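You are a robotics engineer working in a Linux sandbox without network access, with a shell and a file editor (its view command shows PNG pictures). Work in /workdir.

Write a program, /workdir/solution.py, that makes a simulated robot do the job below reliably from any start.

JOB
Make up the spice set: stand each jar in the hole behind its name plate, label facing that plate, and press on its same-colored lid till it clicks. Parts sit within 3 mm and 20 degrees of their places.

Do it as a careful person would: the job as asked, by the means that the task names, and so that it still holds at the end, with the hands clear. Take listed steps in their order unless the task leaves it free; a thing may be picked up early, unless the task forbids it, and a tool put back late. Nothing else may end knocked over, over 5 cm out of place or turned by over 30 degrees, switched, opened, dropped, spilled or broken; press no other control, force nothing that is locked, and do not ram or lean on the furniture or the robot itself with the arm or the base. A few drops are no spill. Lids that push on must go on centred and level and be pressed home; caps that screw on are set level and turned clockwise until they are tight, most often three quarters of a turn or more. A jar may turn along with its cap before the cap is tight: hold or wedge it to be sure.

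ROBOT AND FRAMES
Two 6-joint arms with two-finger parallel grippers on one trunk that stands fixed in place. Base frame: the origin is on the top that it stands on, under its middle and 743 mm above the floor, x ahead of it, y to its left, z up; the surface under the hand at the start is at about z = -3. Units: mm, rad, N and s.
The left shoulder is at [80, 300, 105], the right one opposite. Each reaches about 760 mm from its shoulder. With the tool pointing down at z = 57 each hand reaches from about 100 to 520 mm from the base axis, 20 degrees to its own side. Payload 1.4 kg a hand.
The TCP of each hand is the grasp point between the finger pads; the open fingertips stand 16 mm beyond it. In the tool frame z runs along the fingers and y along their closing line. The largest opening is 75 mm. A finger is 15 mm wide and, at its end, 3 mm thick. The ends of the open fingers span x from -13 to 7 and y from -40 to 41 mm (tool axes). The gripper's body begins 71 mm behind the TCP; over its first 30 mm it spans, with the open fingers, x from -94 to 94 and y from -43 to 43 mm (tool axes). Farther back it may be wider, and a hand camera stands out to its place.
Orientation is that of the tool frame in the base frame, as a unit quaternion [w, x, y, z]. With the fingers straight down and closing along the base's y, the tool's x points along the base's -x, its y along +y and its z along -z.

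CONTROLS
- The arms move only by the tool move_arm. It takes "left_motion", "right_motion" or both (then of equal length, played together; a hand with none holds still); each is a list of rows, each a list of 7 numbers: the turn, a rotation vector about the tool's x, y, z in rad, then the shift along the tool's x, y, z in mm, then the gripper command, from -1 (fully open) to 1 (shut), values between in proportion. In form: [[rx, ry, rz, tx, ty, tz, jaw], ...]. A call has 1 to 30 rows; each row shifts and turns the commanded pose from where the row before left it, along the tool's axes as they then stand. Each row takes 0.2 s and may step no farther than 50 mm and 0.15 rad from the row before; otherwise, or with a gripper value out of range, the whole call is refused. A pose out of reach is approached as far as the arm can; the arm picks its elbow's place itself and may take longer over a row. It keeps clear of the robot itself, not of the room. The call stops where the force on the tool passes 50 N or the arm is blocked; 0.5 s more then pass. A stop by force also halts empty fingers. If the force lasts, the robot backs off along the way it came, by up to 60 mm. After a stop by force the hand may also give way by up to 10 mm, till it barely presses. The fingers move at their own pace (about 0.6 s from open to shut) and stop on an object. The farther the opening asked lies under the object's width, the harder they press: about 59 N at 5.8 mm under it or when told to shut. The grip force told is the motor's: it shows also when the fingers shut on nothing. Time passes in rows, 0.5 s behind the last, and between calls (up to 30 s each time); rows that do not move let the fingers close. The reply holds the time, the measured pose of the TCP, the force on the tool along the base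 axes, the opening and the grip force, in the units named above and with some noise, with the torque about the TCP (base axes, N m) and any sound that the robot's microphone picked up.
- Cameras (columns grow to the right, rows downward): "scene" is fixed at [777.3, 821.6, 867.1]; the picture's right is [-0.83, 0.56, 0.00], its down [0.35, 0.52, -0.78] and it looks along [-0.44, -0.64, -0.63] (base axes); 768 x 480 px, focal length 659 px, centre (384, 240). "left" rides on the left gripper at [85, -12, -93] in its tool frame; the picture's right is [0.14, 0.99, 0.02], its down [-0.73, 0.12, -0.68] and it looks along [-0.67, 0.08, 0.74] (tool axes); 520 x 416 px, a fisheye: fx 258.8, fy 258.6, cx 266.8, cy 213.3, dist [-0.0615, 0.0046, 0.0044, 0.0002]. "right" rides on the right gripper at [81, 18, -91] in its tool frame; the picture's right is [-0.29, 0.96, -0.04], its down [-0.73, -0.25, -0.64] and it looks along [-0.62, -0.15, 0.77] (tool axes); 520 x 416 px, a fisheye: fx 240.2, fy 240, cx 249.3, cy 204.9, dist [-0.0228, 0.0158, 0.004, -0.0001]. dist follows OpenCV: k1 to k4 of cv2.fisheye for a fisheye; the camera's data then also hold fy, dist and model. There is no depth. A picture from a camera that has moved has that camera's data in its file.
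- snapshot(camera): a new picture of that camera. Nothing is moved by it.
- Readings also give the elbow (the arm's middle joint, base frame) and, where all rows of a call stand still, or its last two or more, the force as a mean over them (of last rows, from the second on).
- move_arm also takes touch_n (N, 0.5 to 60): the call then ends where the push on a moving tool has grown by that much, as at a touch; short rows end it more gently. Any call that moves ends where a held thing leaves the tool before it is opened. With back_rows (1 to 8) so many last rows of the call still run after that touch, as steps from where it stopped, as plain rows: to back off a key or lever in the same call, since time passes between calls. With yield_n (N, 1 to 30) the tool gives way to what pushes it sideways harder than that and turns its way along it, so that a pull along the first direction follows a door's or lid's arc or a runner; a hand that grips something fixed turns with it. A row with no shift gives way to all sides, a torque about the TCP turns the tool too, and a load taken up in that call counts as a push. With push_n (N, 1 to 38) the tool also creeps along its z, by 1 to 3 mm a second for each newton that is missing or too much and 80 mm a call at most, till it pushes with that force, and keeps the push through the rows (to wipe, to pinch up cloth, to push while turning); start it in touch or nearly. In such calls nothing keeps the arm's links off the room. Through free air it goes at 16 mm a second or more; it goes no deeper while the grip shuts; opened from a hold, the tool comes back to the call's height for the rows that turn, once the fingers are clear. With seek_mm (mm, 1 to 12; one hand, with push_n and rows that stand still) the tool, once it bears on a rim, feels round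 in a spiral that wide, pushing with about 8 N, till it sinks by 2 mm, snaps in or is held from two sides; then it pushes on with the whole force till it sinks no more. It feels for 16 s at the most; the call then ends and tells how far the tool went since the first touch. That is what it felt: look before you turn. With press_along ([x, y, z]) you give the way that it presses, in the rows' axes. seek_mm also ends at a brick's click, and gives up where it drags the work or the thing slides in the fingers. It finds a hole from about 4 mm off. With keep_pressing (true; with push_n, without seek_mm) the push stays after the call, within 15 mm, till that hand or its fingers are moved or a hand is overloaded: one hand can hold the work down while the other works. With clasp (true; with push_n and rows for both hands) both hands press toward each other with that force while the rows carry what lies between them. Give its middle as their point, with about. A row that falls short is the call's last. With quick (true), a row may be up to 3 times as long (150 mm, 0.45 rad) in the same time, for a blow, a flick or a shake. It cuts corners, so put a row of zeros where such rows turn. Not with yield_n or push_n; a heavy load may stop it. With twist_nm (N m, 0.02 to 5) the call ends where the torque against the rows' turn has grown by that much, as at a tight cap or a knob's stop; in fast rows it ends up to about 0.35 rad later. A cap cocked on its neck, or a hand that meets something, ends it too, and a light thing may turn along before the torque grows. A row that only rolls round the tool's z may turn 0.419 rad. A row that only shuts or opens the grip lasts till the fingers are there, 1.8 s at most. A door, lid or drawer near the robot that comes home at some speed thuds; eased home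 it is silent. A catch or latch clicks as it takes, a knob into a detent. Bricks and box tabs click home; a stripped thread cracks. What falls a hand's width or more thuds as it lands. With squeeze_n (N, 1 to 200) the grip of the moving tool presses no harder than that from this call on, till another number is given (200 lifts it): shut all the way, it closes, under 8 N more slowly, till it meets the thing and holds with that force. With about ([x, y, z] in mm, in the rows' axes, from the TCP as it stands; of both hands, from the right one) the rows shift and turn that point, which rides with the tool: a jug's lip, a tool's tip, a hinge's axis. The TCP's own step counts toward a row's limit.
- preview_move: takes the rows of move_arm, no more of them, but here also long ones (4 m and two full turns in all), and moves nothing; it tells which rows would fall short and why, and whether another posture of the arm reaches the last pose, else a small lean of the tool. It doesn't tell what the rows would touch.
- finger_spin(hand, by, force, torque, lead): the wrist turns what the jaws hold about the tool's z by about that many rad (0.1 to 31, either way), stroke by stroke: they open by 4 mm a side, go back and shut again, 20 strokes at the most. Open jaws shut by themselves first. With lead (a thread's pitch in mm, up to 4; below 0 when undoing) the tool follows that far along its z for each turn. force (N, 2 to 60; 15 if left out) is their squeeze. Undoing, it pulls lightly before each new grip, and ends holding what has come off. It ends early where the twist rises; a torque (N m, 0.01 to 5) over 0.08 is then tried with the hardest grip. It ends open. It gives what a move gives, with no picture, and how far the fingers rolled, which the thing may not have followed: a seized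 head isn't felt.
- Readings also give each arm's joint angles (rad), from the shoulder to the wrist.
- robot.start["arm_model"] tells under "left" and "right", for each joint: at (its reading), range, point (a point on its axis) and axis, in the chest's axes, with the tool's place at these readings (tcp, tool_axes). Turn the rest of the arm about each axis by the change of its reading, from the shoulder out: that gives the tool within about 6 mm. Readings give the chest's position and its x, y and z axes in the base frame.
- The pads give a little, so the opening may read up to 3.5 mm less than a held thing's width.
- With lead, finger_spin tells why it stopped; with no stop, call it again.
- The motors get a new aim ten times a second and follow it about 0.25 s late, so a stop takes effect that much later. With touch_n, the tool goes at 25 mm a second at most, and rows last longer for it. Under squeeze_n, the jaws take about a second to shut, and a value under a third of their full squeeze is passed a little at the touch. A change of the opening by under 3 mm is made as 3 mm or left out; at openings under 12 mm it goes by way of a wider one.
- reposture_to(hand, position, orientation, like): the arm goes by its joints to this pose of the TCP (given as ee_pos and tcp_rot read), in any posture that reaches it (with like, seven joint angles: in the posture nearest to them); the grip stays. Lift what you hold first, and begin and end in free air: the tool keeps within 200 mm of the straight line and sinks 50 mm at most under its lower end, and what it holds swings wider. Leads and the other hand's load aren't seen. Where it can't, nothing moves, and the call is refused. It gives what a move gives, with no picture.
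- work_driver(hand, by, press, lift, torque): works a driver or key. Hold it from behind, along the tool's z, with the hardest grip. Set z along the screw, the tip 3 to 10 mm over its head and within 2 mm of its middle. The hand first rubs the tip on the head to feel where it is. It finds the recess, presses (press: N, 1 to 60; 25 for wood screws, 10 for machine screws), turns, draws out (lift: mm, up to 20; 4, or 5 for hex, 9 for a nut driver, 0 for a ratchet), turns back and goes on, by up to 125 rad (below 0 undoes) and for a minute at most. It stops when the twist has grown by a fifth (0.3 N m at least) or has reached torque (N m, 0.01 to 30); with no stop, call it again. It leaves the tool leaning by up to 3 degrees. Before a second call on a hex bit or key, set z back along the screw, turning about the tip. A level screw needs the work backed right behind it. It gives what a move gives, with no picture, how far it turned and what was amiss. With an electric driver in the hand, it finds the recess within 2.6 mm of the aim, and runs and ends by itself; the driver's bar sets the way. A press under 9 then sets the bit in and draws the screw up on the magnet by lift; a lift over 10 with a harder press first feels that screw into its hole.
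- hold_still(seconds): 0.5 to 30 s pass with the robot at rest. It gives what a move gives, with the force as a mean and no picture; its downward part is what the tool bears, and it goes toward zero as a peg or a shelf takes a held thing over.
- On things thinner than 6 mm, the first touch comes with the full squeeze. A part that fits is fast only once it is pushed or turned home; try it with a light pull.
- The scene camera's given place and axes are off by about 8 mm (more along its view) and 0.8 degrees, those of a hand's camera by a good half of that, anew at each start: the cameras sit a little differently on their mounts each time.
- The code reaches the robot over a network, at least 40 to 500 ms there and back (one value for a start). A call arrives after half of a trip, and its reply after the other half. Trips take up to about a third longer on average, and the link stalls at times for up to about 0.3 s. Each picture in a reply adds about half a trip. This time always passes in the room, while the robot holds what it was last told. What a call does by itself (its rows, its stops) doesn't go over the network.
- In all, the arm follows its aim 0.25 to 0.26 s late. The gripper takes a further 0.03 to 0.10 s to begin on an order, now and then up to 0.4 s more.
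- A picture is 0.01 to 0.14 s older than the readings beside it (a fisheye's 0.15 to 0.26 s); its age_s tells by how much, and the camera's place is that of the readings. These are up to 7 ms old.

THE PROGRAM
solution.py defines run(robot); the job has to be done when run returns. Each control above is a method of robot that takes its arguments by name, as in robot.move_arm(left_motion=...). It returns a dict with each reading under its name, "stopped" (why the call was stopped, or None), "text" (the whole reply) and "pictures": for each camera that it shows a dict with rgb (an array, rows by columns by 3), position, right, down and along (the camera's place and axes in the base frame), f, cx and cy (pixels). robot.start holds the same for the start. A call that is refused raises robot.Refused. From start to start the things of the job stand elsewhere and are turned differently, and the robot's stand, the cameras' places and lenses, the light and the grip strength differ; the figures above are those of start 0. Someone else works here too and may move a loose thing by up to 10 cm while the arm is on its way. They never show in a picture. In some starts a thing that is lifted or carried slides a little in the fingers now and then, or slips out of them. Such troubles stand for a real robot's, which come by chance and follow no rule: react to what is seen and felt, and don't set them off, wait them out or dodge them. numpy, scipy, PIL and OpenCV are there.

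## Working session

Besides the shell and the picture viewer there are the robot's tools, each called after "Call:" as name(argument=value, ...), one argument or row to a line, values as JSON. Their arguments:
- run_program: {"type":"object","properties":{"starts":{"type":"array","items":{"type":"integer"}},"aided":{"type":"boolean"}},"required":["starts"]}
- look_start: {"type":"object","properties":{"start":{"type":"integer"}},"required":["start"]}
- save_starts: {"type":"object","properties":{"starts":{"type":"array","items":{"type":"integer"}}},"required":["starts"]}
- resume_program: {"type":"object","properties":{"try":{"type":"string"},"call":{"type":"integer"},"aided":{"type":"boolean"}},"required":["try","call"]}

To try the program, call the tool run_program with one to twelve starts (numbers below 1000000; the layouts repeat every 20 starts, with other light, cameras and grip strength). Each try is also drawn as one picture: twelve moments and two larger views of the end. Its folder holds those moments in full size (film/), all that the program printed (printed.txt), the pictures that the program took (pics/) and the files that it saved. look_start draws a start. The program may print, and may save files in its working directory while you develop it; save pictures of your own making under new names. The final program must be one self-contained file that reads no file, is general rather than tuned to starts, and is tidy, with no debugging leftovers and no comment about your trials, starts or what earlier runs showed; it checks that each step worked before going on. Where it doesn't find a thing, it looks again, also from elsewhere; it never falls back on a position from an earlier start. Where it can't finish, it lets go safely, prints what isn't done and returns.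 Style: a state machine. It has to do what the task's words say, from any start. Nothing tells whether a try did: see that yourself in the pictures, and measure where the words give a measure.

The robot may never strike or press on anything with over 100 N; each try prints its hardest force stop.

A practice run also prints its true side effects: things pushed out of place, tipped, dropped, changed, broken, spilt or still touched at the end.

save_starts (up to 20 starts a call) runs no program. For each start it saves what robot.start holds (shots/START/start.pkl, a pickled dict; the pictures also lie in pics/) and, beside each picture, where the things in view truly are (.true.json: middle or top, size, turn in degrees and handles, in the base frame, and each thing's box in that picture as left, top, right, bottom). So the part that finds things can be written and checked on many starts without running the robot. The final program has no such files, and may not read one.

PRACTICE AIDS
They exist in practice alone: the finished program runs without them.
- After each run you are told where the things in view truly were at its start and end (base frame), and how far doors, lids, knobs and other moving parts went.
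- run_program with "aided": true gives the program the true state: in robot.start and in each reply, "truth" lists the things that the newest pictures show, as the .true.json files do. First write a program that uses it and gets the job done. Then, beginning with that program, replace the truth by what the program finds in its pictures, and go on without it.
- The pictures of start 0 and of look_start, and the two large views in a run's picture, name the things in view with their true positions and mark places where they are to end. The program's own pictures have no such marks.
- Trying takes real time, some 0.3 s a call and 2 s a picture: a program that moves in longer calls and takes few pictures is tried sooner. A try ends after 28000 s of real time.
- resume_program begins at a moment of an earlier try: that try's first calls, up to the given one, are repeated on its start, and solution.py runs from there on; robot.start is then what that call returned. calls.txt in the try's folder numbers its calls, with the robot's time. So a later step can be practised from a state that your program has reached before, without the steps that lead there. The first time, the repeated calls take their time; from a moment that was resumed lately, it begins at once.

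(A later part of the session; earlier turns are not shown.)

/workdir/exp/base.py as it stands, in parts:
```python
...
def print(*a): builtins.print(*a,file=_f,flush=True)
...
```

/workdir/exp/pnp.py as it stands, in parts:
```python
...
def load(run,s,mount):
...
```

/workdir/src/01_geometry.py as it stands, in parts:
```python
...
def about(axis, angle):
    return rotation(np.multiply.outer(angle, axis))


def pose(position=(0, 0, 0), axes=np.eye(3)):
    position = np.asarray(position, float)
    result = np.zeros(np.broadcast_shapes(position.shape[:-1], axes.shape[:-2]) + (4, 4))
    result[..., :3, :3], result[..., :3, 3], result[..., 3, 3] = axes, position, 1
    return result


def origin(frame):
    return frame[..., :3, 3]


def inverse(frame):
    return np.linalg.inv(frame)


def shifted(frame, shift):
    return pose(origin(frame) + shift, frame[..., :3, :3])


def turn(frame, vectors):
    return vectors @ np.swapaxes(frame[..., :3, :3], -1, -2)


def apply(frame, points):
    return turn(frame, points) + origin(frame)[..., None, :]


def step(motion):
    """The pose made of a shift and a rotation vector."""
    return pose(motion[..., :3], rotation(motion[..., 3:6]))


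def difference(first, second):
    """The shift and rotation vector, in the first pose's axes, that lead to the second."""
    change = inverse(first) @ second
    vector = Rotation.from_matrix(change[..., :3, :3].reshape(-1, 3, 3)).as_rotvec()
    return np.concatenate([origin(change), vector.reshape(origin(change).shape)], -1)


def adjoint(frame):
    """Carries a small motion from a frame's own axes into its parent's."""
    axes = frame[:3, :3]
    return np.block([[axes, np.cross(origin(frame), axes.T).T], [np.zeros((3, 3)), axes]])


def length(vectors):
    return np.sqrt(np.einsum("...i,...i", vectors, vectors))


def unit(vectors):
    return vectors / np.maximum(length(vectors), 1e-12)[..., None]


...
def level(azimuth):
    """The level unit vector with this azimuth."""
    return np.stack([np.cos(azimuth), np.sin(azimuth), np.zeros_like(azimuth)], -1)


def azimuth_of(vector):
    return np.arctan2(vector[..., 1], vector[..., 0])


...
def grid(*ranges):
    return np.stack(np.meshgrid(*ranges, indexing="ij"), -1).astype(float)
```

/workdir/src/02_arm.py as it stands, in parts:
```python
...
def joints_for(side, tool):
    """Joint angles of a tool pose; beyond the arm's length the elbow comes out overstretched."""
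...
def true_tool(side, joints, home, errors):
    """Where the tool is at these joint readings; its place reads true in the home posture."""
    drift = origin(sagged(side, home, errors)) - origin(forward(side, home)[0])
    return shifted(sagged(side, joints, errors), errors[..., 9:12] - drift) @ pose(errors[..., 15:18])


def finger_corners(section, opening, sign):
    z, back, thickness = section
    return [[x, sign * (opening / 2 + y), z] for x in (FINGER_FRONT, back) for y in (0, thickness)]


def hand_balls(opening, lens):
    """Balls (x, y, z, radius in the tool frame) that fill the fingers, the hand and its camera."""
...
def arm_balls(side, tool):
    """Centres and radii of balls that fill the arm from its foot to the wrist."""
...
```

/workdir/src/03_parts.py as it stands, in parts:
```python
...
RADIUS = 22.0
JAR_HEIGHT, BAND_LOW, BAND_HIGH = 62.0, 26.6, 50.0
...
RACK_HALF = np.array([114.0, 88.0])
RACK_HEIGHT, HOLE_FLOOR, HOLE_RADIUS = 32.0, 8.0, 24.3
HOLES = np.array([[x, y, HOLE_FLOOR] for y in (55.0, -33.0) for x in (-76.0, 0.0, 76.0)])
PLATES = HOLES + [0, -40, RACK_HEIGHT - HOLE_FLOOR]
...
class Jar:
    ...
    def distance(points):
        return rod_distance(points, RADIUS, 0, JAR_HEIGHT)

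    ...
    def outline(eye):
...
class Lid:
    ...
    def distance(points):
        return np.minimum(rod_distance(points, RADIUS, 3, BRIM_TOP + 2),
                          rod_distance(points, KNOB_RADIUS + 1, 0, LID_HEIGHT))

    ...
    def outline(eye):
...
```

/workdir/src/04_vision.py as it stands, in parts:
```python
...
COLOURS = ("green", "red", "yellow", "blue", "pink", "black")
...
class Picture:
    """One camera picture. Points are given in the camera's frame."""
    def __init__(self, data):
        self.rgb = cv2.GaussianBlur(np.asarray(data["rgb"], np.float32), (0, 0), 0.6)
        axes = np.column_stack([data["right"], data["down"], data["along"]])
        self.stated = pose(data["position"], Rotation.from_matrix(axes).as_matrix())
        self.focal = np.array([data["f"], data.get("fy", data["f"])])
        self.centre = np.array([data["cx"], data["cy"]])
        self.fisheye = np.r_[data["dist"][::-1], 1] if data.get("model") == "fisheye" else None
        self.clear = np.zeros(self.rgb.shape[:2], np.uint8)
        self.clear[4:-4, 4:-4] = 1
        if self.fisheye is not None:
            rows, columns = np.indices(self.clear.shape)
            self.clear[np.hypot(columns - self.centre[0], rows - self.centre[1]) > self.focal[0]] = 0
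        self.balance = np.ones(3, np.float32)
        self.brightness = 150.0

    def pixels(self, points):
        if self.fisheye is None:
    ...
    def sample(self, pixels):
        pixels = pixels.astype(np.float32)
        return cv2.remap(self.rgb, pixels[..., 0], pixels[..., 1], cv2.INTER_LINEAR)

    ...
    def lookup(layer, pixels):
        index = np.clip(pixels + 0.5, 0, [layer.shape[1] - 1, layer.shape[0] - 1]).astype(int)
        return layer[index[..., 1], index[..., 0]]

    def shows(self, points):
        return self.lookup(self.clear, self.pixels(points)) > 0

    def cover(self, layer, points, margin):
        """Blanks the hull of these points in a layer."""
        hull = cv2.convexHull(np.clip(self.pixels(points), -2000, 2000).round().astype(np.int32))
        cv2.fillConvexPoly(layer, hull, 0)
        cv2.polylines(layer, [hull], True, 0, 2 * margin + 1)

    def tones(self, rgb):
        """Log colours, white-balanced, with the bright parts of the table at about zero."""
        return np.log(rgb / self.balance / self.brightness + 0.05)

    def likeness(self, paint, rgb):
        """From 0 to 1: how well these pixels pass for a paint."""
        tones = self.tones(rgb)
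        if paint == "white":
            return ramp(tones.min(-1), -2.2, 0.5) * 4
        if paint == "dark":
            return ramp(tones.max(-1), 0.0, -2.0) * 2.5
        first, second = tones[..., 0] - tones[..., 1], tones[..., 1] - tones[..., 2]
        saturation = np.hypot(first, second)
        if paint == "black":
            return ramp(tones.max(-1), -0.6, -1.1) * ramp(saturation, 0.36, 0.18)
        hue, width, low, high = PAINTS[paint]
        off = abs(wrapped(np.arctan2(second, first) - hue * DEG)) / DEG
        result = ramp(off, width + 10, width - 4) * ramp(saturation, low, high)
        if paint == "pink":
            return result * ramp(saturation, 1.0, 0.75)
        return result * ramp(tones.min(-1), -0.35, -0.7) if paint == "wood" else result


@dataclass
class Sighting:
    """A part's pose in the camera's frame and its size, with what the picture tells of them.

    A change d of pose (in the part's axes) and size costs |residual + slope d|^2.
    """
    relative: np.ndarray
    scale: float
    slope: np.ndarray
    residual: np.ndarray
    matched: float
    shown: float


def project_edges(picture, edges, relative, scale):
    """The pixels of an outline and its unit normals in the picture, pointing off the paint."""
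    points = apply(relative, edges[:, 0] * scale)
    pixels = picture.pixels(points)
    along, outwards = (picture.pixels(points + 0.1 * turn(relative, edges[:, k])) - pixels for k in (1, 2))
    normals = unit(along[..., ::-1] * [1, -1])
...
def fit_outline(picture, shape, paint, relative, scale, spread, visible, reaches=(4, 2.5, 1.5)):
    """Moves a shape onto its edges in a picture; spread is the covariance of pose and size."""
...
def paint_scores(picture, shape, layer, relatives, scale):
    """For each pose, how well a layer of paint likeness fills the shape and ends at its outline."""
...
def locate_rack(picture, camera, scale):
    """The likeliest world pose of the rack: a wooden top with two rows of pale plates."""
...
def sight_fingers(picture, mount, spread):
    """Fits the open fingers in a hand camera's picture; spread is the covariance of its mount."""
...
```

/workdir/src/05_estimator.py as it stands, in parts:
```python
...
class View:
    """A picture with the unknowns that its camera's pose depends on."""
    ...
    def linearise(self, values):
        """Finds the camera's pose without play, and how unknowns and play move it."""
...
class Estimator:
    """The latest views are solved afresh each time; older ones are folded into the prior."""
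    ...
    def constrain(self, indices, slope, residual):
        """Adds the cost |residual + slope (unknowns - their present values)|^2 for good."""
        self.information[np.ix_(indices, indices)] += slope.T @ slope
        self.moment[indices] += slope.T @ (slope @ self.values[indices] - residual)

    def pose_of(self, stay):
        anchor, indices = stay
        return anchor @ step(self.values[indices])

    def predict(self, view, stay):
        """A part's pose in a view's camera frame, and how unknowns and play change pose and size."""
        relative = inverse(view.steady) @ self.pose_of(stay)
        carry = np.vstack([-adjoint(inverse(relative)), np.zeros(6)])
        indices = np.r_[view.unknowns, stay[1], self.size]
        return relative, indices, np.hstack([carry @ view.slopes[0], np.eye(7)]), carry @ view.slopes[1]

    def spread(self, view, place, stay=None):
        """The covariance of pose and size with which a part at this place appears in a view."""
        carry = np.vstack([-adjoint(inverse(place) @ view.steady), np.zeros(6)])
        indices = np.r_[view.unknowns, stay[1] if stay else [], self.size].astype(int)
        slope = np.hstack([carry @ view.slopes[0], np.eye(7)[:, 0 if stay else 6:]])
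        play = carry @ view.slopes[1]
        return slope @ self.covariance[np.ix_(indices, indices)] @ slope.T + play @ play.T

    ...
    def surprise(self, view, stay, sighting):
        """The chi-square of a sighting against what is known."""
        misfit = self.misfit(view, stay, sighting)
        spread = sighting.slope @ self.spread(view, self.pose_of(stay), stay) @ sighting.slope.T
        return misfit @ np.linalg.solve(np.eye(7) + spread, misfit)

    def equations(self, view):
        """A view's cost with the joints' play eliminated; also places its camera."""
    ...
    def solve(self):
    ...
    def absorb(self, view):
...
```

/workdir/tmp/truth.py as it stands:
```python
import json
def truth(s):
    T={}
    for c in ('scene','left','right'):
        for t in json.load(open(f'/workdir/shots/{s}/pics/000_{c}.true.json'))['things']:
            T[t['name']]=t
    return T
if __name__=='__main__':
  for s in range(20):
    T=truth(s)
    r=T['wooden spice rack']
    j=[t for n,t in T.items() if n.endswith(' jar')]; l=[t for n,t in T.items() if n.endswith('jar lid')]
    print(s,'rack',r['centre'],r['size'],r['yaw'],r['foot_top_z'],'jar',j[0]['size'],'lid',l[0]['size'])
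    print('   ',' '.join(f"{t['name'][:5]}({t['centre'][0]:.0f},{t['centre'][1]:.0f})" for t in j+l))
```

View /workdir/tmp/a.png

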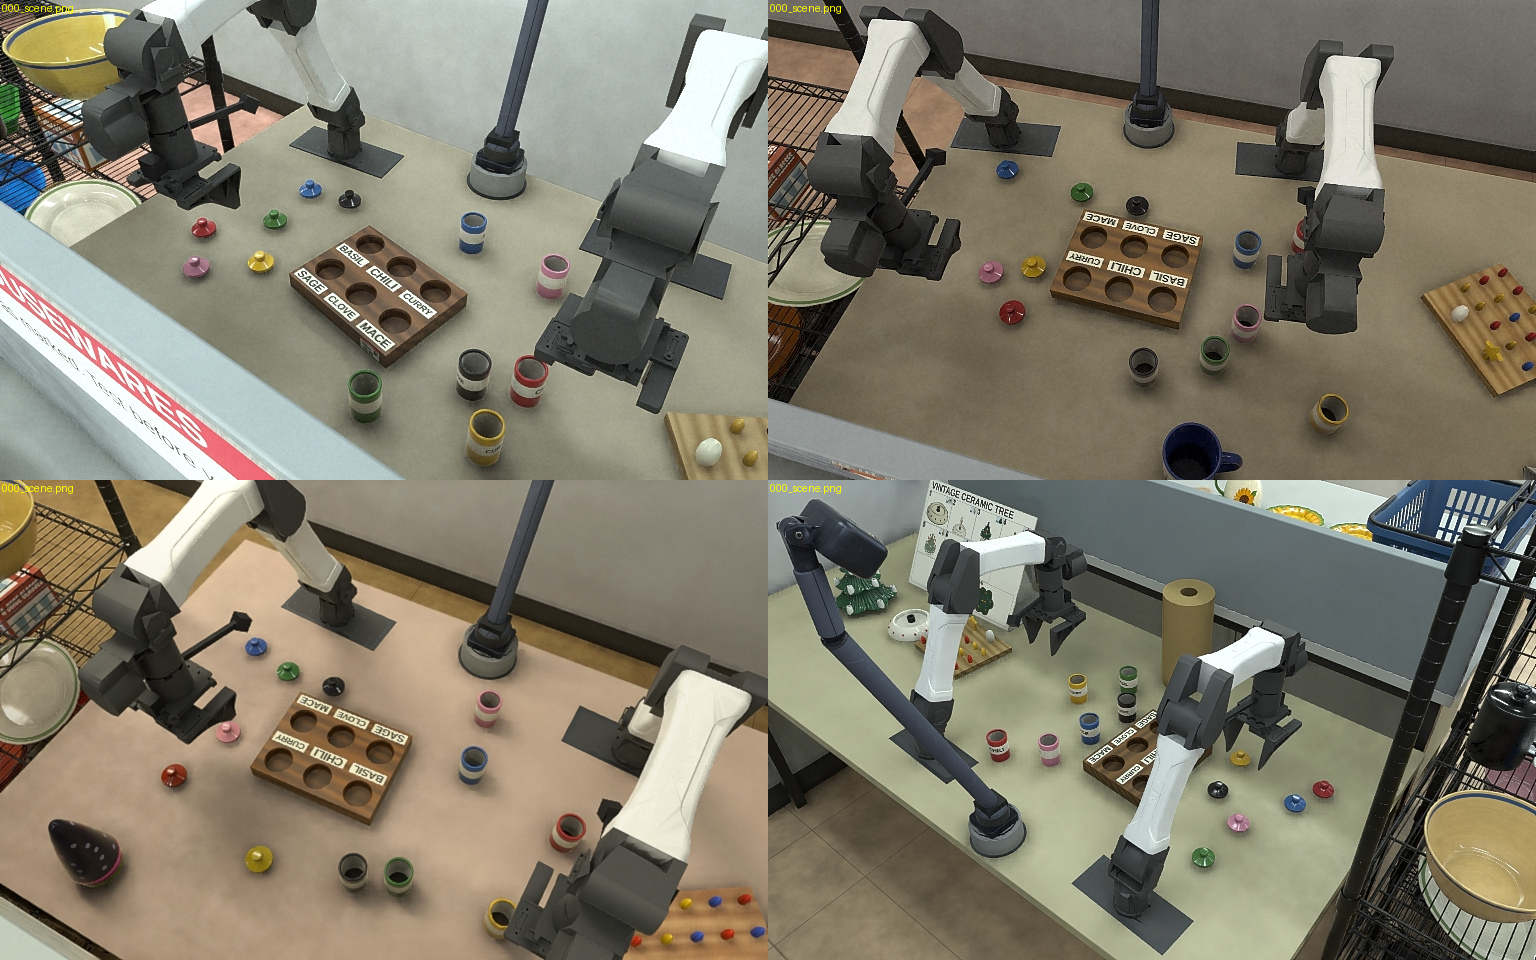

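```bash
cd /workdir && mkdir -p dev && sed -i 's/RACK_HEIGHT, HOLE_FLOOR, HOLE_RADIUS = 32.0, 8.0, 24.3/RACK_HEIGHT, HOLE_FLOOR, HOLE_RADIUS = 32.0, 14.0, 24.3/' src/03_parts.py && cat > src/06_print.py <<'EOF'
# --------------------------------------------------------------------------------------------
# The names on plates and labels
# --------------------------------------------------------------------------------------------

INK_CELL = RADIUS * 1.5 * DEG
BAND_NORMALS = level(np.arange(0, 360, 1.5) * DEG)
BAND_POINTS = RADIUS * BAND_NORMALS + np.arange(BAND_HIGH - 2, BAND_LOW + 2, -INK_CELL)[:, None, None] * UP
PLATE_POINTS = grid(np.arange(15, -16, -1) * INK_CELL, np.arange(-54, 55) * INK_CELL, [0])[:, :, 0, [1, 0, 2]]


class Print:
    """The ink on a paper surface, gathered from the sharpest pictures of each part of it."""

    def __init__(self, points, normals):
        self.points, self.normals = points, normals
        self.total, self.weight = np.zeros((2,) + points.shape[:2])

    @property
    def ink(self):
        return (self.total / np.maximum(self.weight, 1e-12)).astype(np.float32)

    @property
    def sharpness(self):
        """Pixels to the millimetre."""
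        return self.weight ** (1 / 6)

    def gather(self, picture, sighting, visible):
        points = apply(sighting.relative, self.points * sighting.scale)
        pixels = picture.pixels(points)
        grey = picture.sample(pixels).mean(-1)
        paper = ndimage.gaussian_filter1d(ndimage.grey_closing(grey.max(0), 7), 2)
        down, across = np.gradient(pixels, INK_CELL, axis=(0, 1))
        area = abs(down[..., 0] * across[..., 1] - down[..., 1] * across[..., 0])
        facing = -dot(unit(points), turn(sighting.relative, self.normals))
        shown = visible(points[::6].reshape(-1, 3)).reshape(-1, points.shape[1]).all(0)
        weight = (area / np.maximum(length(down), length(across))) ** 6 * (facing > 0.25) * shown
        self.total += weight * (1 - grey / np.maximum(paper, 1))
        self.weight += weight


EOF
cat > src/07_world.py <<'EOF'
# --------------------------------------------------------------------------------------------
# What the robot knows of its arms and of the table
# --------------------------------------------------------------------------------------------

TABLE_X, TABLE_Y = (40, 700), (-560, 580)
SURPRISE_LIMIT = 40.0


def resting(spread):
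    """The uncertainty of a thing that stands level on a known top."""
    return np.array([spread, spread, 0.15, 0.002, 0.002, 1e-4])


class Thing:
    def __init__(self, shape, paint, prints=()):
        self.shape, self.paint, self.prints = shape, paint, prints
        self.stay = None
        self.holder = self.grip = None
        self.seen_in = None
        self.misses = 0

    def __str__(self):
        return f"{self.paint} {self.shape.noun}"


class Arm:
    """An arm's latest readings, and where its tool and camera truly are."""

    def __init__(self, name, estimator, start):
        self.name, self.side, self.estimator = name, SIDES[name], estimator
        self.reading = self.opening = self.held = None
        self.read(start)
        self.home = joints_for(self.side, self.reading)
        self.errors = estimator.add(ARM_ERROR_MEAN, ARM_ERROR_SIGMA)
        self.mounting = (inverse(self.reading) @ Picture(start["pictures"][name]).stated,
                         estimator.add(np.zeros(6), MOUNT_SIGMA))
        self.play = np.zeros(3)

    def read(self, reply):
        w, *vector = reply[f"{self.name}_tcp_rot"]
        self.reading = pose(reply[f"{self.name}_ee_pos"], Rotation.from_quat([*vector, w]).as_matrix())
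        self.opening = reply[f"{self.name}_width"]

    @property
    def mount(self):
        return self.estimator.pose_of(self.mounting)

    @property
    def tool(self):
        return self.tool_at(self.reading)

    def tool_at(self, reading):
        values = self.estimator.values
        tool = true_tool(self.side, joints_for(self.side, reading), self.home, values[self.errors])
        return shifted(tool, values[self.estimator.stand] * UP + self.play)

    def reading_for(self, tool):
        """What the arm reads when its tool truly has this pose."""
        reading = tool
        for _ in range(3):
            reading = reading @ inverse(self.tool_at(reading)) @ tool
        return reading

    def balls(self, tool, opening):
        """Centres and radii of balls that fill the hand and the arm."""
        hand = hand_balls(opening, origin(self.mount))
        centres, radii = arm_balls(self.side, tool)
        return np.concatenate([apply(tool, hand[:, :3]), centres], -2), np.r_[hand[:, 3], radii]

    def view_of(self, picture):
        self.reading = picture.stated @ inverse(self.mounting[0])
        joints = joints_for(self.side, self.reading)

        def placing(values, play):
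            tool = true_tool(self.side, joints + play, self.home, values[:, 7:])
            return shifted(tool, values[:, :1] * UP) @ self.mounting[0] @ step(values[:, 1:7])

        return View(picture, np.r_[self.estimator.stand, self.mounting[1], self.errors], placing)

    def calibrate_camera(self, picture):
        """Learns from the open fingers in a picture how the camera sits on its bracket."""
        indices = self.mounting[1]
        sighting = sight_fingers(picture, self.mount, self.estimator.covariance[np.ix_(indices, indices)])
        if sighting.matched > 0.6:
            misfit = sighting.residual + sighting.slope[:, :6] @ difference(sighting.relative, inverse(self.mount))
            self.estimator.constrain(indices, -sighting.slope[:, :6] @ adjoint(self.mount), misfit)
            self.estimator.solve()
        return sighting

    def mask_hand(self, picture):
        """Blanks the hand in its own camera's picture and takes its grey as neutral."""
        to_camera = inverse(self.mount)
        fingers = [np.array([finger_corners(section, self.opening, sign) for section in FINGER_SECTIONS])
                   for sign in (-1, 1)]
        fronts = np.array([np.linspace(*finger[1:3, :2].mean(1), 12) for finger in fingers])
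        grey = picture.sample(picture.pixels(apply(to_camera, fronts))).mean((0, 1)) + 4
        picture.balance = grey / grey.mean()
        for finger in fingers:
            for first, second in zip(finger, finger[1:]):
                picture.cover(picture.clear, apply(to_camera, np.r_[first, second]), 3)
        body = grid([-95, 0, 14], np.linspace(-52, 52, 5), [-100, -60]).reshape(-1, 3)
        picture.cover(picture.clear, apply(to_camera, body), 3)


class World:
    def __init__(self, start, make_arm=Arm):
        self.estimator = Estimator()
        self.arms = {name: make_arm(name, self.estimator, start) for name in SIDES}
        self.scene_errors = self.estimator.add(np.zeros(6), SCENE_SIGMA)
        self.rack = Thing(Rack, "white", [Print(PLATE_POINTS + plate, UP) for plate in PLATES])
        self.jars = [Thing(Jar, colour, [Print(BAND_POINTS, BAND_NORMALS)]) for colour in COLOURS]
        self.lids = [Thing(Lid, colour) for colour in COLOURS]

    @property
    def scale(self):
        return self.estimator.scale

    @property
    def located(self):
        return [thing for thing in (self.rack, *self.jars, *self.lids) if thing.stay or thing.holder]

    def place_of(self, thing):
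        return thing.holder.tool @ thing.grip if thing.holder else self.estimator.pose_of(thing.stay)

    def settle(self, thing, place, sigma):
        """From now on the thing rests at about this place."""
        thing.stay, thing.holder, thing.misses = (place, self.estimator.add(np.zeros(6), sigma)), None, 0

    def prepare(self, camera, data):
        """Makes a view of a picture, with the robot blanked out of it."""
        picture, own = Picture(data), self.arms.get(camera)
        if own:
            view = own.view_of(picture)
            own.mask_hand(picture)
        else:
            view = View(picture, np.r_[self.estimator.stand, self.scene_errors],
                        lambda values, _: shifted(picture.stated, values[:, :1] * UP) @ step(values[:, 1:]))
        view.linearise(self.estimator.values)
        view.camera = view.steady
        to_camera = inverse(view.camera)
        for arm in self.arms.values():
            centres, radii = arm_balls(arm.side, arm.tool) if arm is own else arm.balls(arm.tool, arm.opening)
            picture.cover_balls(apply(to_camera, centres), radii)
        table = apply(to_camera, grid(np.arange(*TABLE_X, 12), np.arange(*TABLE_Y, 12), [0])[:, :, 0])
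        shown = picture.shows(table)
        if shown.any():
            picture.brightness = np.percentile(picture.sample(picture.pixels(table))[shown].mean(-1), 75)
        return view

    def visibility(self, view, thing):
        """A test of whether points of a thing, in the camera's frame, show in a view."""
        others = [(other.shape, inverse(view.camera) @ self.place_of(other))
                  for other in self.located if other is not thing]

        def visible(points):
            shown = view.picture.shows(points)
            rays = unit(points)
            for shape, relative in others:
                middle = apply(relative, shape.height / 2 * UP)[0]
                near = shown & (length(np.cross(rays, middle)) < 1.1 * shape.extent)
                if near.any():
                    path = points[near, None] - rays[near, None] * np.arange(3, 150, 4)[:, None]
                    shown[near] = shape.distance(apply(inverse(relative), path) / self.scale).min(1) > 0.7
            return shown

        return visible

    def layer_of(self, view, thing):
        """Where a picture has the thing's paint, apart from the other part of that colour."""
        layer = view.picture.layer(thing.paint).copy()
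        for other in self.located:
            if other.paint == thing.paint and other is not thing:
                points = apply(inverse(view.camera) @ self.place_of(other), other.shape.skin * self.scale)
                if points[:, 2].min() > 0:
                    view.picture.cover(layer, points, 1)
        return layer

    def sight(self, view, thing, place, spread):
        """The thing's outline fitted near a place, if it is truly there."""
        sighting = fit_outline(view.picture, thing.shape, thing.paint, inverse(view.camera) @ place,
                               self.scale, spread, self.visibility(view, thing))
        if sighting and thing is not self.rack:
            sighting.painted = paint_scores(view.picture, thing.shape, view.picture.layer(thing.paint),
                                            sighting.relative, sighting.scale)
        return sighting if sighting and sighting.convincing else None

    def search(self, view, thing):
        """Looks for a thing on the table: near where it was, or else everywhere."""
        picture, to_camera = view.picture, inverse(view.camera)
        if thing is self.rack:
            places = [locate_rack(picture, view.camera, self.scale)]
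        else:
            spots = grid(np.arange(*TABLE_X, 3), np.arange(*TABLE_Y, 3), [0]).reshape(-1, 3)
            if thing.stay:
                spots = spots[length(spots - origin(self.place_of(thing))) < 135]
            spots = spots[picture.shows(apply(to_camera, spots + thing.shape.height / 2 * UP))]
            layer = self.layer_of(view, thing)
            probes = apply(to_camera, spots[:, None] + thing.shape.painted[0][:64:7] * self.scale)
            hits = picture.lookup(layer * picture.clear, picture.pixels(probes)).mean(-1)
            candidates = pose(spots[hits > 0.25][:6000])
            scores = paint_scores(picture, thing.shape, layer, to_camera @ candidates, self.scale)
            places = []
            while len(places) < 3 and scores.max(initial=0) > 0.3:
                places.append(candidates[scores.argmax()])
                scores[length(origin(candidates) - origin(places[-1])) < 20] = 0
        loose = np.diag(np.r_[4, 4, 0.15, 0.002, 0.002, 0.05, 0] ** 2)
        found = [self.sight(view, thing, place, self.estimator.spread(view, place) + loose) for place in places]
        return max((sighting for sighting in found if sighting and sighting.shown > 0.5),
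                   key=lambda sighting: sighting.matched + sighting.painted, default=None)

    def in_plain_view(self, view, thing):
        relative = inverse(view.camera) @ self.place_of(thing)
        edges = thing.shape.outline(origin(inverse(relative)) / self.scale)
        return (view.picture.focal[0] / length(origin(relative)) > 0.6
                and self.visibility(view, thing)(apply(relative, edges[:, 0] * self.scale)).mean() > 0.7)

    def update(self, view, thing):
        estimator, sighting = self.estimator, None
        if thing.stay:
            place = self.place_of(thing)
            nudge = np.diag(np.r_[1.0, 1.0, 0.3, 0.003, 0.003, 0.005, 0] ** 2)
            sighting = self.sight(view, thing, place, estimator.spread(view, place, thing.stay) + nudge)
        sighting = sighting or self.search(view, thing)
        if not sighting:
            if thing.stay and self.in_plain_view(view, thing):
                thing.misses += 1
                thing.stay = thing.stay if thing.misses < 2 else None
            return
        if not thing.stay or estimator.surprise(view, thing.stay, sighting) > SURPRISE_LIMIT:
            place = view.camera @ sighting.relative
            sigma = resting(50) + [0, 0, 0, 0, 0, 0.2 * (thing is self.rack)]
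            self.settle(thing, pose(origin(place) * [1, 1, 0], about(UP, azimuth_of(place[:3, 0]))), sigma)
        view.sightings.append((thing.stay, sighting))
        thing.seen_in, thing.misses = view, 0
        estimator.absorb(view)

    def observe(self, camera, data):
        view = self.prepare(camera, data)
        for thing in (*self.jars, *self.lids, self.rack):
            if not thing.holder:
                self.update(view, thing)
        for thing in self.located:
            for stay, sighting in view.sightings:
                for paper in thing.prints if stay is thing.stay else ():
                    paper.gather(view.picture, sighting, self.visibility(view, thing))
        return view


EOF
python3 - <<'EOF'
s=open('/workdir/src/04_vision.py').read()
s=s.replace("""        self.brightness = 150.0
""","""        self.brightness = 150.0
        self.layers = {}
""")
s=s.replace('''    def tones(self, rgb):''','''    def cover_balls(self, centres, radii):
        circle = level(np.arange(12) * np.pi / 6)
        for centre, radius in zip(centres, radii):
            if centre[2] > 0:
                first = unit(np.cross(centre, AHEAD))
                rim = circle[:, :1] * first + circle[:, 1:2] * unit(np.cross(centre, first))
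                self.cover(self.clear, centre + radius * rim, 2)

    def tones(self, rgb):''')
s=s.replace('''if paint == "wood" else result

''','''if paint == "wood" else result

    def layer(self, paint):
        if paint not in self.layers:
            self.layers[paint] = self.likeness(paint, self.rgb)
        return self.layers[paint]

''')
s=s.replace('''    shown: float

''','''    shown: float
    painted: float = 1.0

    @property
    def convincing(self):
        return self.matched > 0.55 and self.painted > 0.25

''')
open('/workdir/src/04_vision.py','w').write(s)
EOF
cat > dev/lib.py <<'EOF'
import glob,sys,pickle,time,os
os.environ.setdefault('OMP_NUM_THREADS','1');os.environ.setdefault('OPENBLAS_NUM_THREADS','1')
for _f in sorted(glob.glob('/workdir/src/*.py')): exec(compile(open(_f).read(),_f,'exec'))
sys.path.insert(0,'/workdir/tmp')
from truth import truth
np.set_printoptions(precision=2,suppress=True,linewidth=200)
SPICE=dict(green='basil',red='chili',yellow='curry',blue='sage',black='clove',pink='mace')
def tname(t): return 'wooden spice rack' if t.shape is Rack else SPICE[t.paint]+' jar' if t.shape is Jar else t.paint+' jar lid'
def overlay(w,view,k=1):
    p=view.picture; im=p.rgb.copy(); im[p.clear==0]=im[p.clear==0]*.6+np.array([0,50,50]); im=cv2.resize(im.clip(0,255).astype(np.uint8),None,fx=k,fy=k,interpolation=cv2.INTER_CUBIC)
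    for t in w.located:
        rel=inverse(view.camera)@w.place_of(t); e=t.shape.outline(origin(inverse(rel))/w.scale); P=apply(rel,e[:,0]*w.scale)
        for q in p.pixels(P[w.visibility(view,t)(P)]): cv2.circle(im,tuple(((q+.5)*k-.5).round().astype(int)),k//2,(0,255,0) if t.seen_in is view else (255,0,255),-1)
    return im
def montage(ims,n,f='/workdir/tmp/a.png'):
    h=max(i.shape[0] for i in ims);w=max(i.shape[1] for i in ims);M=np.zeros((h*-(-len(ims)//n),w*n,3),np.uint8)
    for k,i in enumerate(ims): M[k//n*h:k//n*h+i.shape[0],k%n*w:k%n*w+i.shape[1]]=i if i.ndim==3 else i[...,None]
    cv2.imwrite(f,M[...,::-1])
EOF
cat > dev/t_start.py <<'EOF'
exec(open('/workdir/dev/lib.py').read())
ims=[]
for s in map(int,sys.argv[1:]):
    st=pickle.load(open(f'/workdir/shots/{s}/start.pkl','rb'));T=truth(s);t0=time.time()
    w=World(st);o=[]
    for c in SIDES: o.append('%.2f'%w.arms[c].calibrate_camera(w.prepare(c,st['pictures'][c]).picture).matched)
    for c in('scene','left','right'):
        v=w.observe(c,st['pictures'][c]); ims.append(overlay(w,v))
    print(s,o,'%.1fs'%(time.time()-t0),'sc %.3f/%.3f'%(w.scale,T['wooden spice rack']['size'][0]/228),' '.join(t.paint[:3]+':'+('--' if not t.stay else '%.0f'%length(origin(w.place_of(t))[:2]-T[tname(t)]['centre'][:2]) if tname(t) in T else '??') for t in (w.rack,*w.jars,*w.lids)))
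montage(ims[:6],3)
EOF
python3 dev/t_start.py 0 21
```

```text
0 ['1.00', '0.97'] 1.9s sc 0.992/0.925 whi:-- gre:550026 red:-- yel:821263 blu:-- pin:-- bla:1147 gre:43329 red:12864 yel:17235 blu:-- pin:-- bla:1151
21 ['0.96', '0.97'] 1.9s sc 1.004/1.004 whi:-- gre:244347 red:446 yel:509829 blu:-- pin:15158 bla:-- gre:3487 red:18296 yel:15899 blu:-- pin:-- bla:504
```

View /workdir/tmp/a.png

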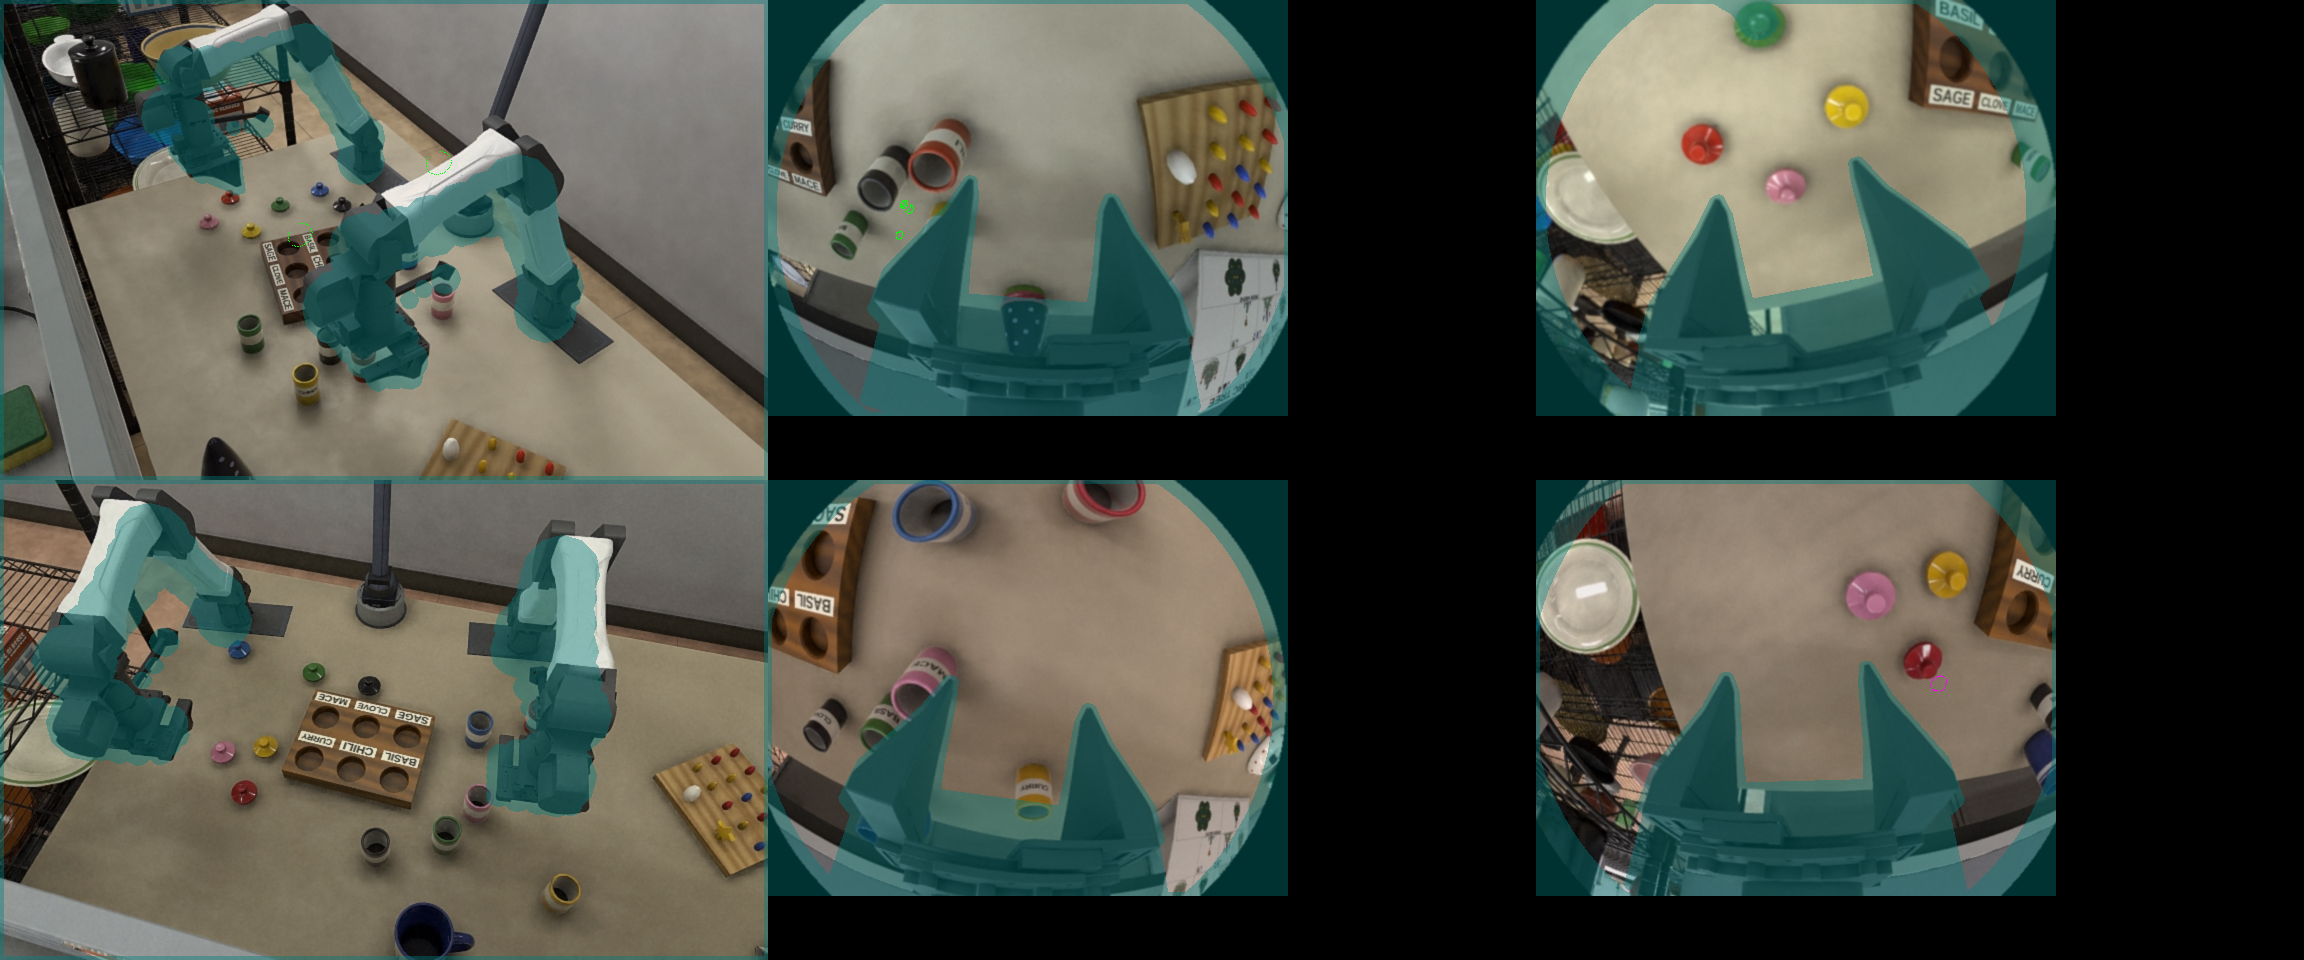

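```bash
cd /workdir && cat > tmp/d.py <<'EOF'
exec(open('/workdir/dev/lib.py').read())
s=21;st=pickle.load(open(f'/workdir/shots/{s}/start.pkl','rb'));T=truth(s)
w=World(st); v=w.prepare('scene',st['pictures']['scene'])
for t in (*w.jars,*w.lids,w.rack):
    g=w.search(v,t)
    if g: print(t,origin(v.camera@g.relative),T[tname(t)]['centre'],g.matched,g.painted,g.shown,g.scale,g.residual)
t=w.jars[0]; w.update(v,t); print(w.estimator.values[[0,1]],w.estimator.values[-12:]); print(v.sightings[0][1].slope); print(v.slopes[0])
EOF
python3 tmp/d.py
```

```text
green jar [481.92 186.09  -1.12] [504.0, 173.0, 29.0] 0.7209302325581395 0.8582083599365423 1.0 1.0007706828038216 [-0.01 -0.    0.   -0.08 -0.39 -0.1  -0.79]
pink jar [419.61 233.8    2.84] [442.0, 220.0, 29.0] 0.6363636363636364 0.5447655067621952 0.875 1.0365280681987616 [-0.02 -0.    0.1  -0.26  0.67 -0.62  0.06]
green lid [162.54 -98.24   1.11] [191.0, -106.0, 13.0] 1.0 0.996858378171595 1.0 1.0469169148826574 [ 0.01  0.    0.16 -0.1   0.38  0.05  0.33]
red lid [ 438.35 -165.52    0.91] [460.0, -173.0, 13.0] 0.9210526315789473 0.8697671186020486 1.0 1.0301088626895758 [ 0.02  0.01  0.1   0.59  0.52 -0.21 -0.12]
yellow lid [ 341.03 -152.94   -1.11] [368.0, -159.0, 13.0] 0.9428571428571428 0.9526416769490959 1.0 0.9833879123442218 [-0.01 -0.   -0.05 -0.84 -1.02  0.01 -0.22]
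blue lid [ 127.08 -260.93    3.87] [153.0, -268.0, 13.0] 0.9666666666666667 0.7530020101486062 0.8571428571428571 1.0364710793241239 [ 0.    0.    0.15 -0.24  0.47 -0.01  0.14]
pink lid [ 363.68 -226.69    1.84] [388.0, -232.0, 13.0] 1.0 0.9848993076503879 1.0 0.9790526835820527 [-0.01 -0.01 -0.06 -0.63 -0.62  0.14  0.02]
black lid [181.5   16.33   2.18] [210.0, 6.0, 13.0] 1.0 0.8686837156524676 1.0 1.0293162280969201 [ 0.    0.    0.1  -0.01 -0.43  0.17  0.3 ]
white rack [323.64  22.32   0.52] [349.0, 12.0, 14.0] 0.9936708860759493 1.0 1.0 1.0251399156979126 [-0.   -0.01 -0.02 -0.89 -0.09 -0.25 -0.05]
[5.01 1.  ] [-0.01  0.01 -0.14 -0.   -0.    0.   -1.1   0.11 -0.    0.    0.    0.  ]
[[  -4.94   -0.27    1.98    3.98 -247.     -0.04   27.95]
 [   0.     -3.24   -0.19  186.67   14.27    0.01    6.46]
 [   0.      0.     -0.15  -10.65   35.73   -0.06 -130.02]
 [   0.      0.      0.     39.79  -31.87   -0.     -0.  ]
 [   0.      0.      0.      0.    -79.76   -0.02    0.  ]
 [   0.      0.      0.      0.      0.     -0.03   -0.  ]
 [   0.      0.      0.      0.      0.      0.     -0.  ]]
[[-0.    1.    0.    0.    0.    0.    0.  ]
 [-0.55 -0.    1.   -0.   -0.   -0.   -0.  ]
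 [-0.83 -0.    0.    1.   -0.   -0.   -0.  ]
 [-0.   -0.   -0.   -0.    1.    0.    0.  ]
 [-0.   -0.   -0.   -0.   -0.    1.   -0.  ]
 [ 0.    0.    0.    0.   -0.    0.    1.  ]]
```

```bash
cd /workdir && cat > tmp/d.py <<'EOF'
exec(open('/workdir/dev/lib.py').read())
s=21;st=pickle.load(open(f'/workdir/shots/{s}/start.pkl','rb'));T=truth(s)
w=World(st); v=w.prepare('scene',st['pictures']['scene'])
for t in (*w.jars,*w.lids,w.rack):
    w.update(v,t); e=w.estimator; print(t,e.values[[0,1]],e.values[w.scene_errors],t.stay and origin(w.place_of(t)), abs(e.covariance-e.covariance.T).max())
EOF
python3 tmp/d.py
```

```text
green jar [5.01 1.  ] [-0.01  0.01 -0.14 -0.   -0.    0.  ] [480.82 186.2   -0.  ] 6.66400268301004e-12
red jar [5.01 1.  ] [-0.01  0.01 -0.14 -0.   -0.    0.  ] None 6.66400268301004e-12
yellow jar [5.29 1.01] [-0.55 -0.61 -0.86 -0.01  0.01 -0.01] [571.97 376.04  -0.01] 2.3163693185779266e-12
blue jar [5.29 1.01] [-0.55 -0.61 -0.86 -0.01  0.01 -0.01] None 2.3163693185779266e-12
pink jar [5.04 1.  ] [-1.12 -1.26  2.94  0.    0.02 -0.02] [440.46 258.03  -0.02] 2.9984903449076228e-12
black jar [5.04 1.  ] [-1.12 -1.26  2.94  0.    0.02 -0.02] None 2.9984903449076228e-12
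green lid [6.59 1.  ] [ 1.47 -4.48 -1.76 -0.01  0.01 -0.02] [ 156.16 -123.48   -0.01] 2.8208546609675977e-12
red lid [12.33  1.  ] [ 16.8  -31.15  19.77  -0.01  -0.    -0.05] [-157.46 -282.17    0.06] 4.4639847374128294e-12
yellow lid [26.77  1.  ] [  86.08 -101.83   83.25   -0.01   -0.07   -0.19] [-753.33  456.75    0.2 ] 1.0895284674461436e-10
blue lid [26.77  1.  ] [  86.08 -101.83   83.25   -0.01   -0.07   -0.19] None 1.0895284674461436e-10
pink lid [26.77  1.  ] [  86.08 -101.83   83.25   -0.01   -0.07   -0.19] None 1.0895284674461436e-10
black lid [26.77  1.  ] [  86.08 -101.83   83.25   -0.01   -0.07   -0.19] None 1.0895284674461436e-10
white rack [26.77  1.  ] [  86.08 -101.83   83.25   -0.01   -0.07   -0.19] None 1.0895284674461436e-10
```

```bash
cd /workdir && cat > tmp/d.py <<'EOF'
exec(open('/workdir/dev/lib.py').read())
s=21;st=pickle.load(open(f'/workdir/shots/{s}/start.pkl','rb'));T=truth(s)
w=World(st); v=w.prepare('scene',st['pictures']['scene'])
t=w.jars[0];w.update(v,t); e=w.estimator
rel,idx,J,P=e.predict(v,t.stay)
N=[]
for i in idx:
    e.values[i]+=1e-5; v.linearise(e.values); N.append(difference(rel,e.predict(v,t.stay)[0])/1e-5); e.values[i]-=1e-5
print(J[:6]);print(np.array(N).T)
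for k in range(4): e.solve(); print(e.values[idx],e.equations(v)[2])
print(inverse(v.steady)@w.place_of(t)); print(v.sightings[0][1].relative)
EOF
python3 tmp/d.py
```

```text
[[   0.      0.13   -0.83    0.55  882.91   67.27 -108.95    1.      0.      0.      0.      0.      0.      0.  ]
 [  -0.     -0.99   -0.11    0.07  116.14 -931.18  191.81    0.      1.      0.      0.      0.      0.      0.  ]
 [  -1.     -0.      0.55    0.83 -342.59  -82.98   54.75    0.      0.      1.      0.      0.      0.      0.  ]
 [  -0.     -0.     -0.     -0.      0.13   -0.83    0.55    0.      0.      0.      1.      0.      0.      0.  ]
 [   0.      0.      0.      0.     -0.99   -0.11    0.07    0.      0.      0.      0.      1.      0.      0.  ]
 [   0.      0.      0.      0.      0.      0.55    0.83    0.      0.      0.      0.      0.      1.      0.  ]]
[[   0.      0.13   -0.83    0.55  882.92   67.27 -108.95    1.      0.     -0.      0.      0.      0.      0.  ]
 [  -0.     -0.99   -0.11    0.07  116.14 -931.18  191.81   -0.      1.      0.     -0.     -0.     -0.     -0.  ]
 [  -1.     -0.      0.55    0.83 -342.59  -82.98   54.75    0.     -0.      1.      0.      0.      0.      0.  ]
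 [  -0.     -0.     -0.     -0.      0.13   -0.83    0.55   -0.     -0.     -0.      1.      0.     -0.     -0.  ]
 [   0.      0.      0.      0.     -0.99   -0.11    0.07    0.      0.      0.     -0.      1.      0.      0.  ]
 [   0.      0.      0.      0.      0.      0.55    0.83    0.      0.      0.      0.     -0.      1.      0.  ]]
[ 4.96 -0.04  0.21 -0.23 -0.   -0.    0.   -8.25  0.57  0.    0.    0.    0.    1.  ] [39.53 -2.05  4.68 -0.19 -0.7  -0.1  -0.79]
[  4.86  -0.24   1.2   -2.    -0.    -0.     0.   -50.82   2.68   0.     0.     0.     0.     1.  ] [234.39  -9.34  32.75  -0.29  -0.89  -0.1   -0.79]
[   4.6    -1.32    6.77  -14.5    -0.02   -0.      0.   -302.98   12.05    0.      0.      0.      0.      1.  ] [1393.32  -49.97  311.16   -0.83   -1.98   -0.08   -0.79]
[    6.65    -7.47    36.46  -110.25    -0.12    -0.01     0.02 -1804.54    56.74    -0.       0.       0.       0.       1.  ] [8356.1  -484.49 4342.9    -3.86   -9.08   -0.02   -0.79]
[[   -0.12     0.99    -0.02   399.95]
 [    0.89     0.1     -0.45 -1555.16]
 [   -0.44    -0.07    -0.89  1847.31]
 [    0.       0.       0.       1.  ]]
[[ -0.13   0.99   0.    99.16]
 [  0.83   0.11  -0.55 205.99]
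 [ -0.55  -0.07  -0.83 932.17]
 [  0.     0.     0.     1.  ]]
```

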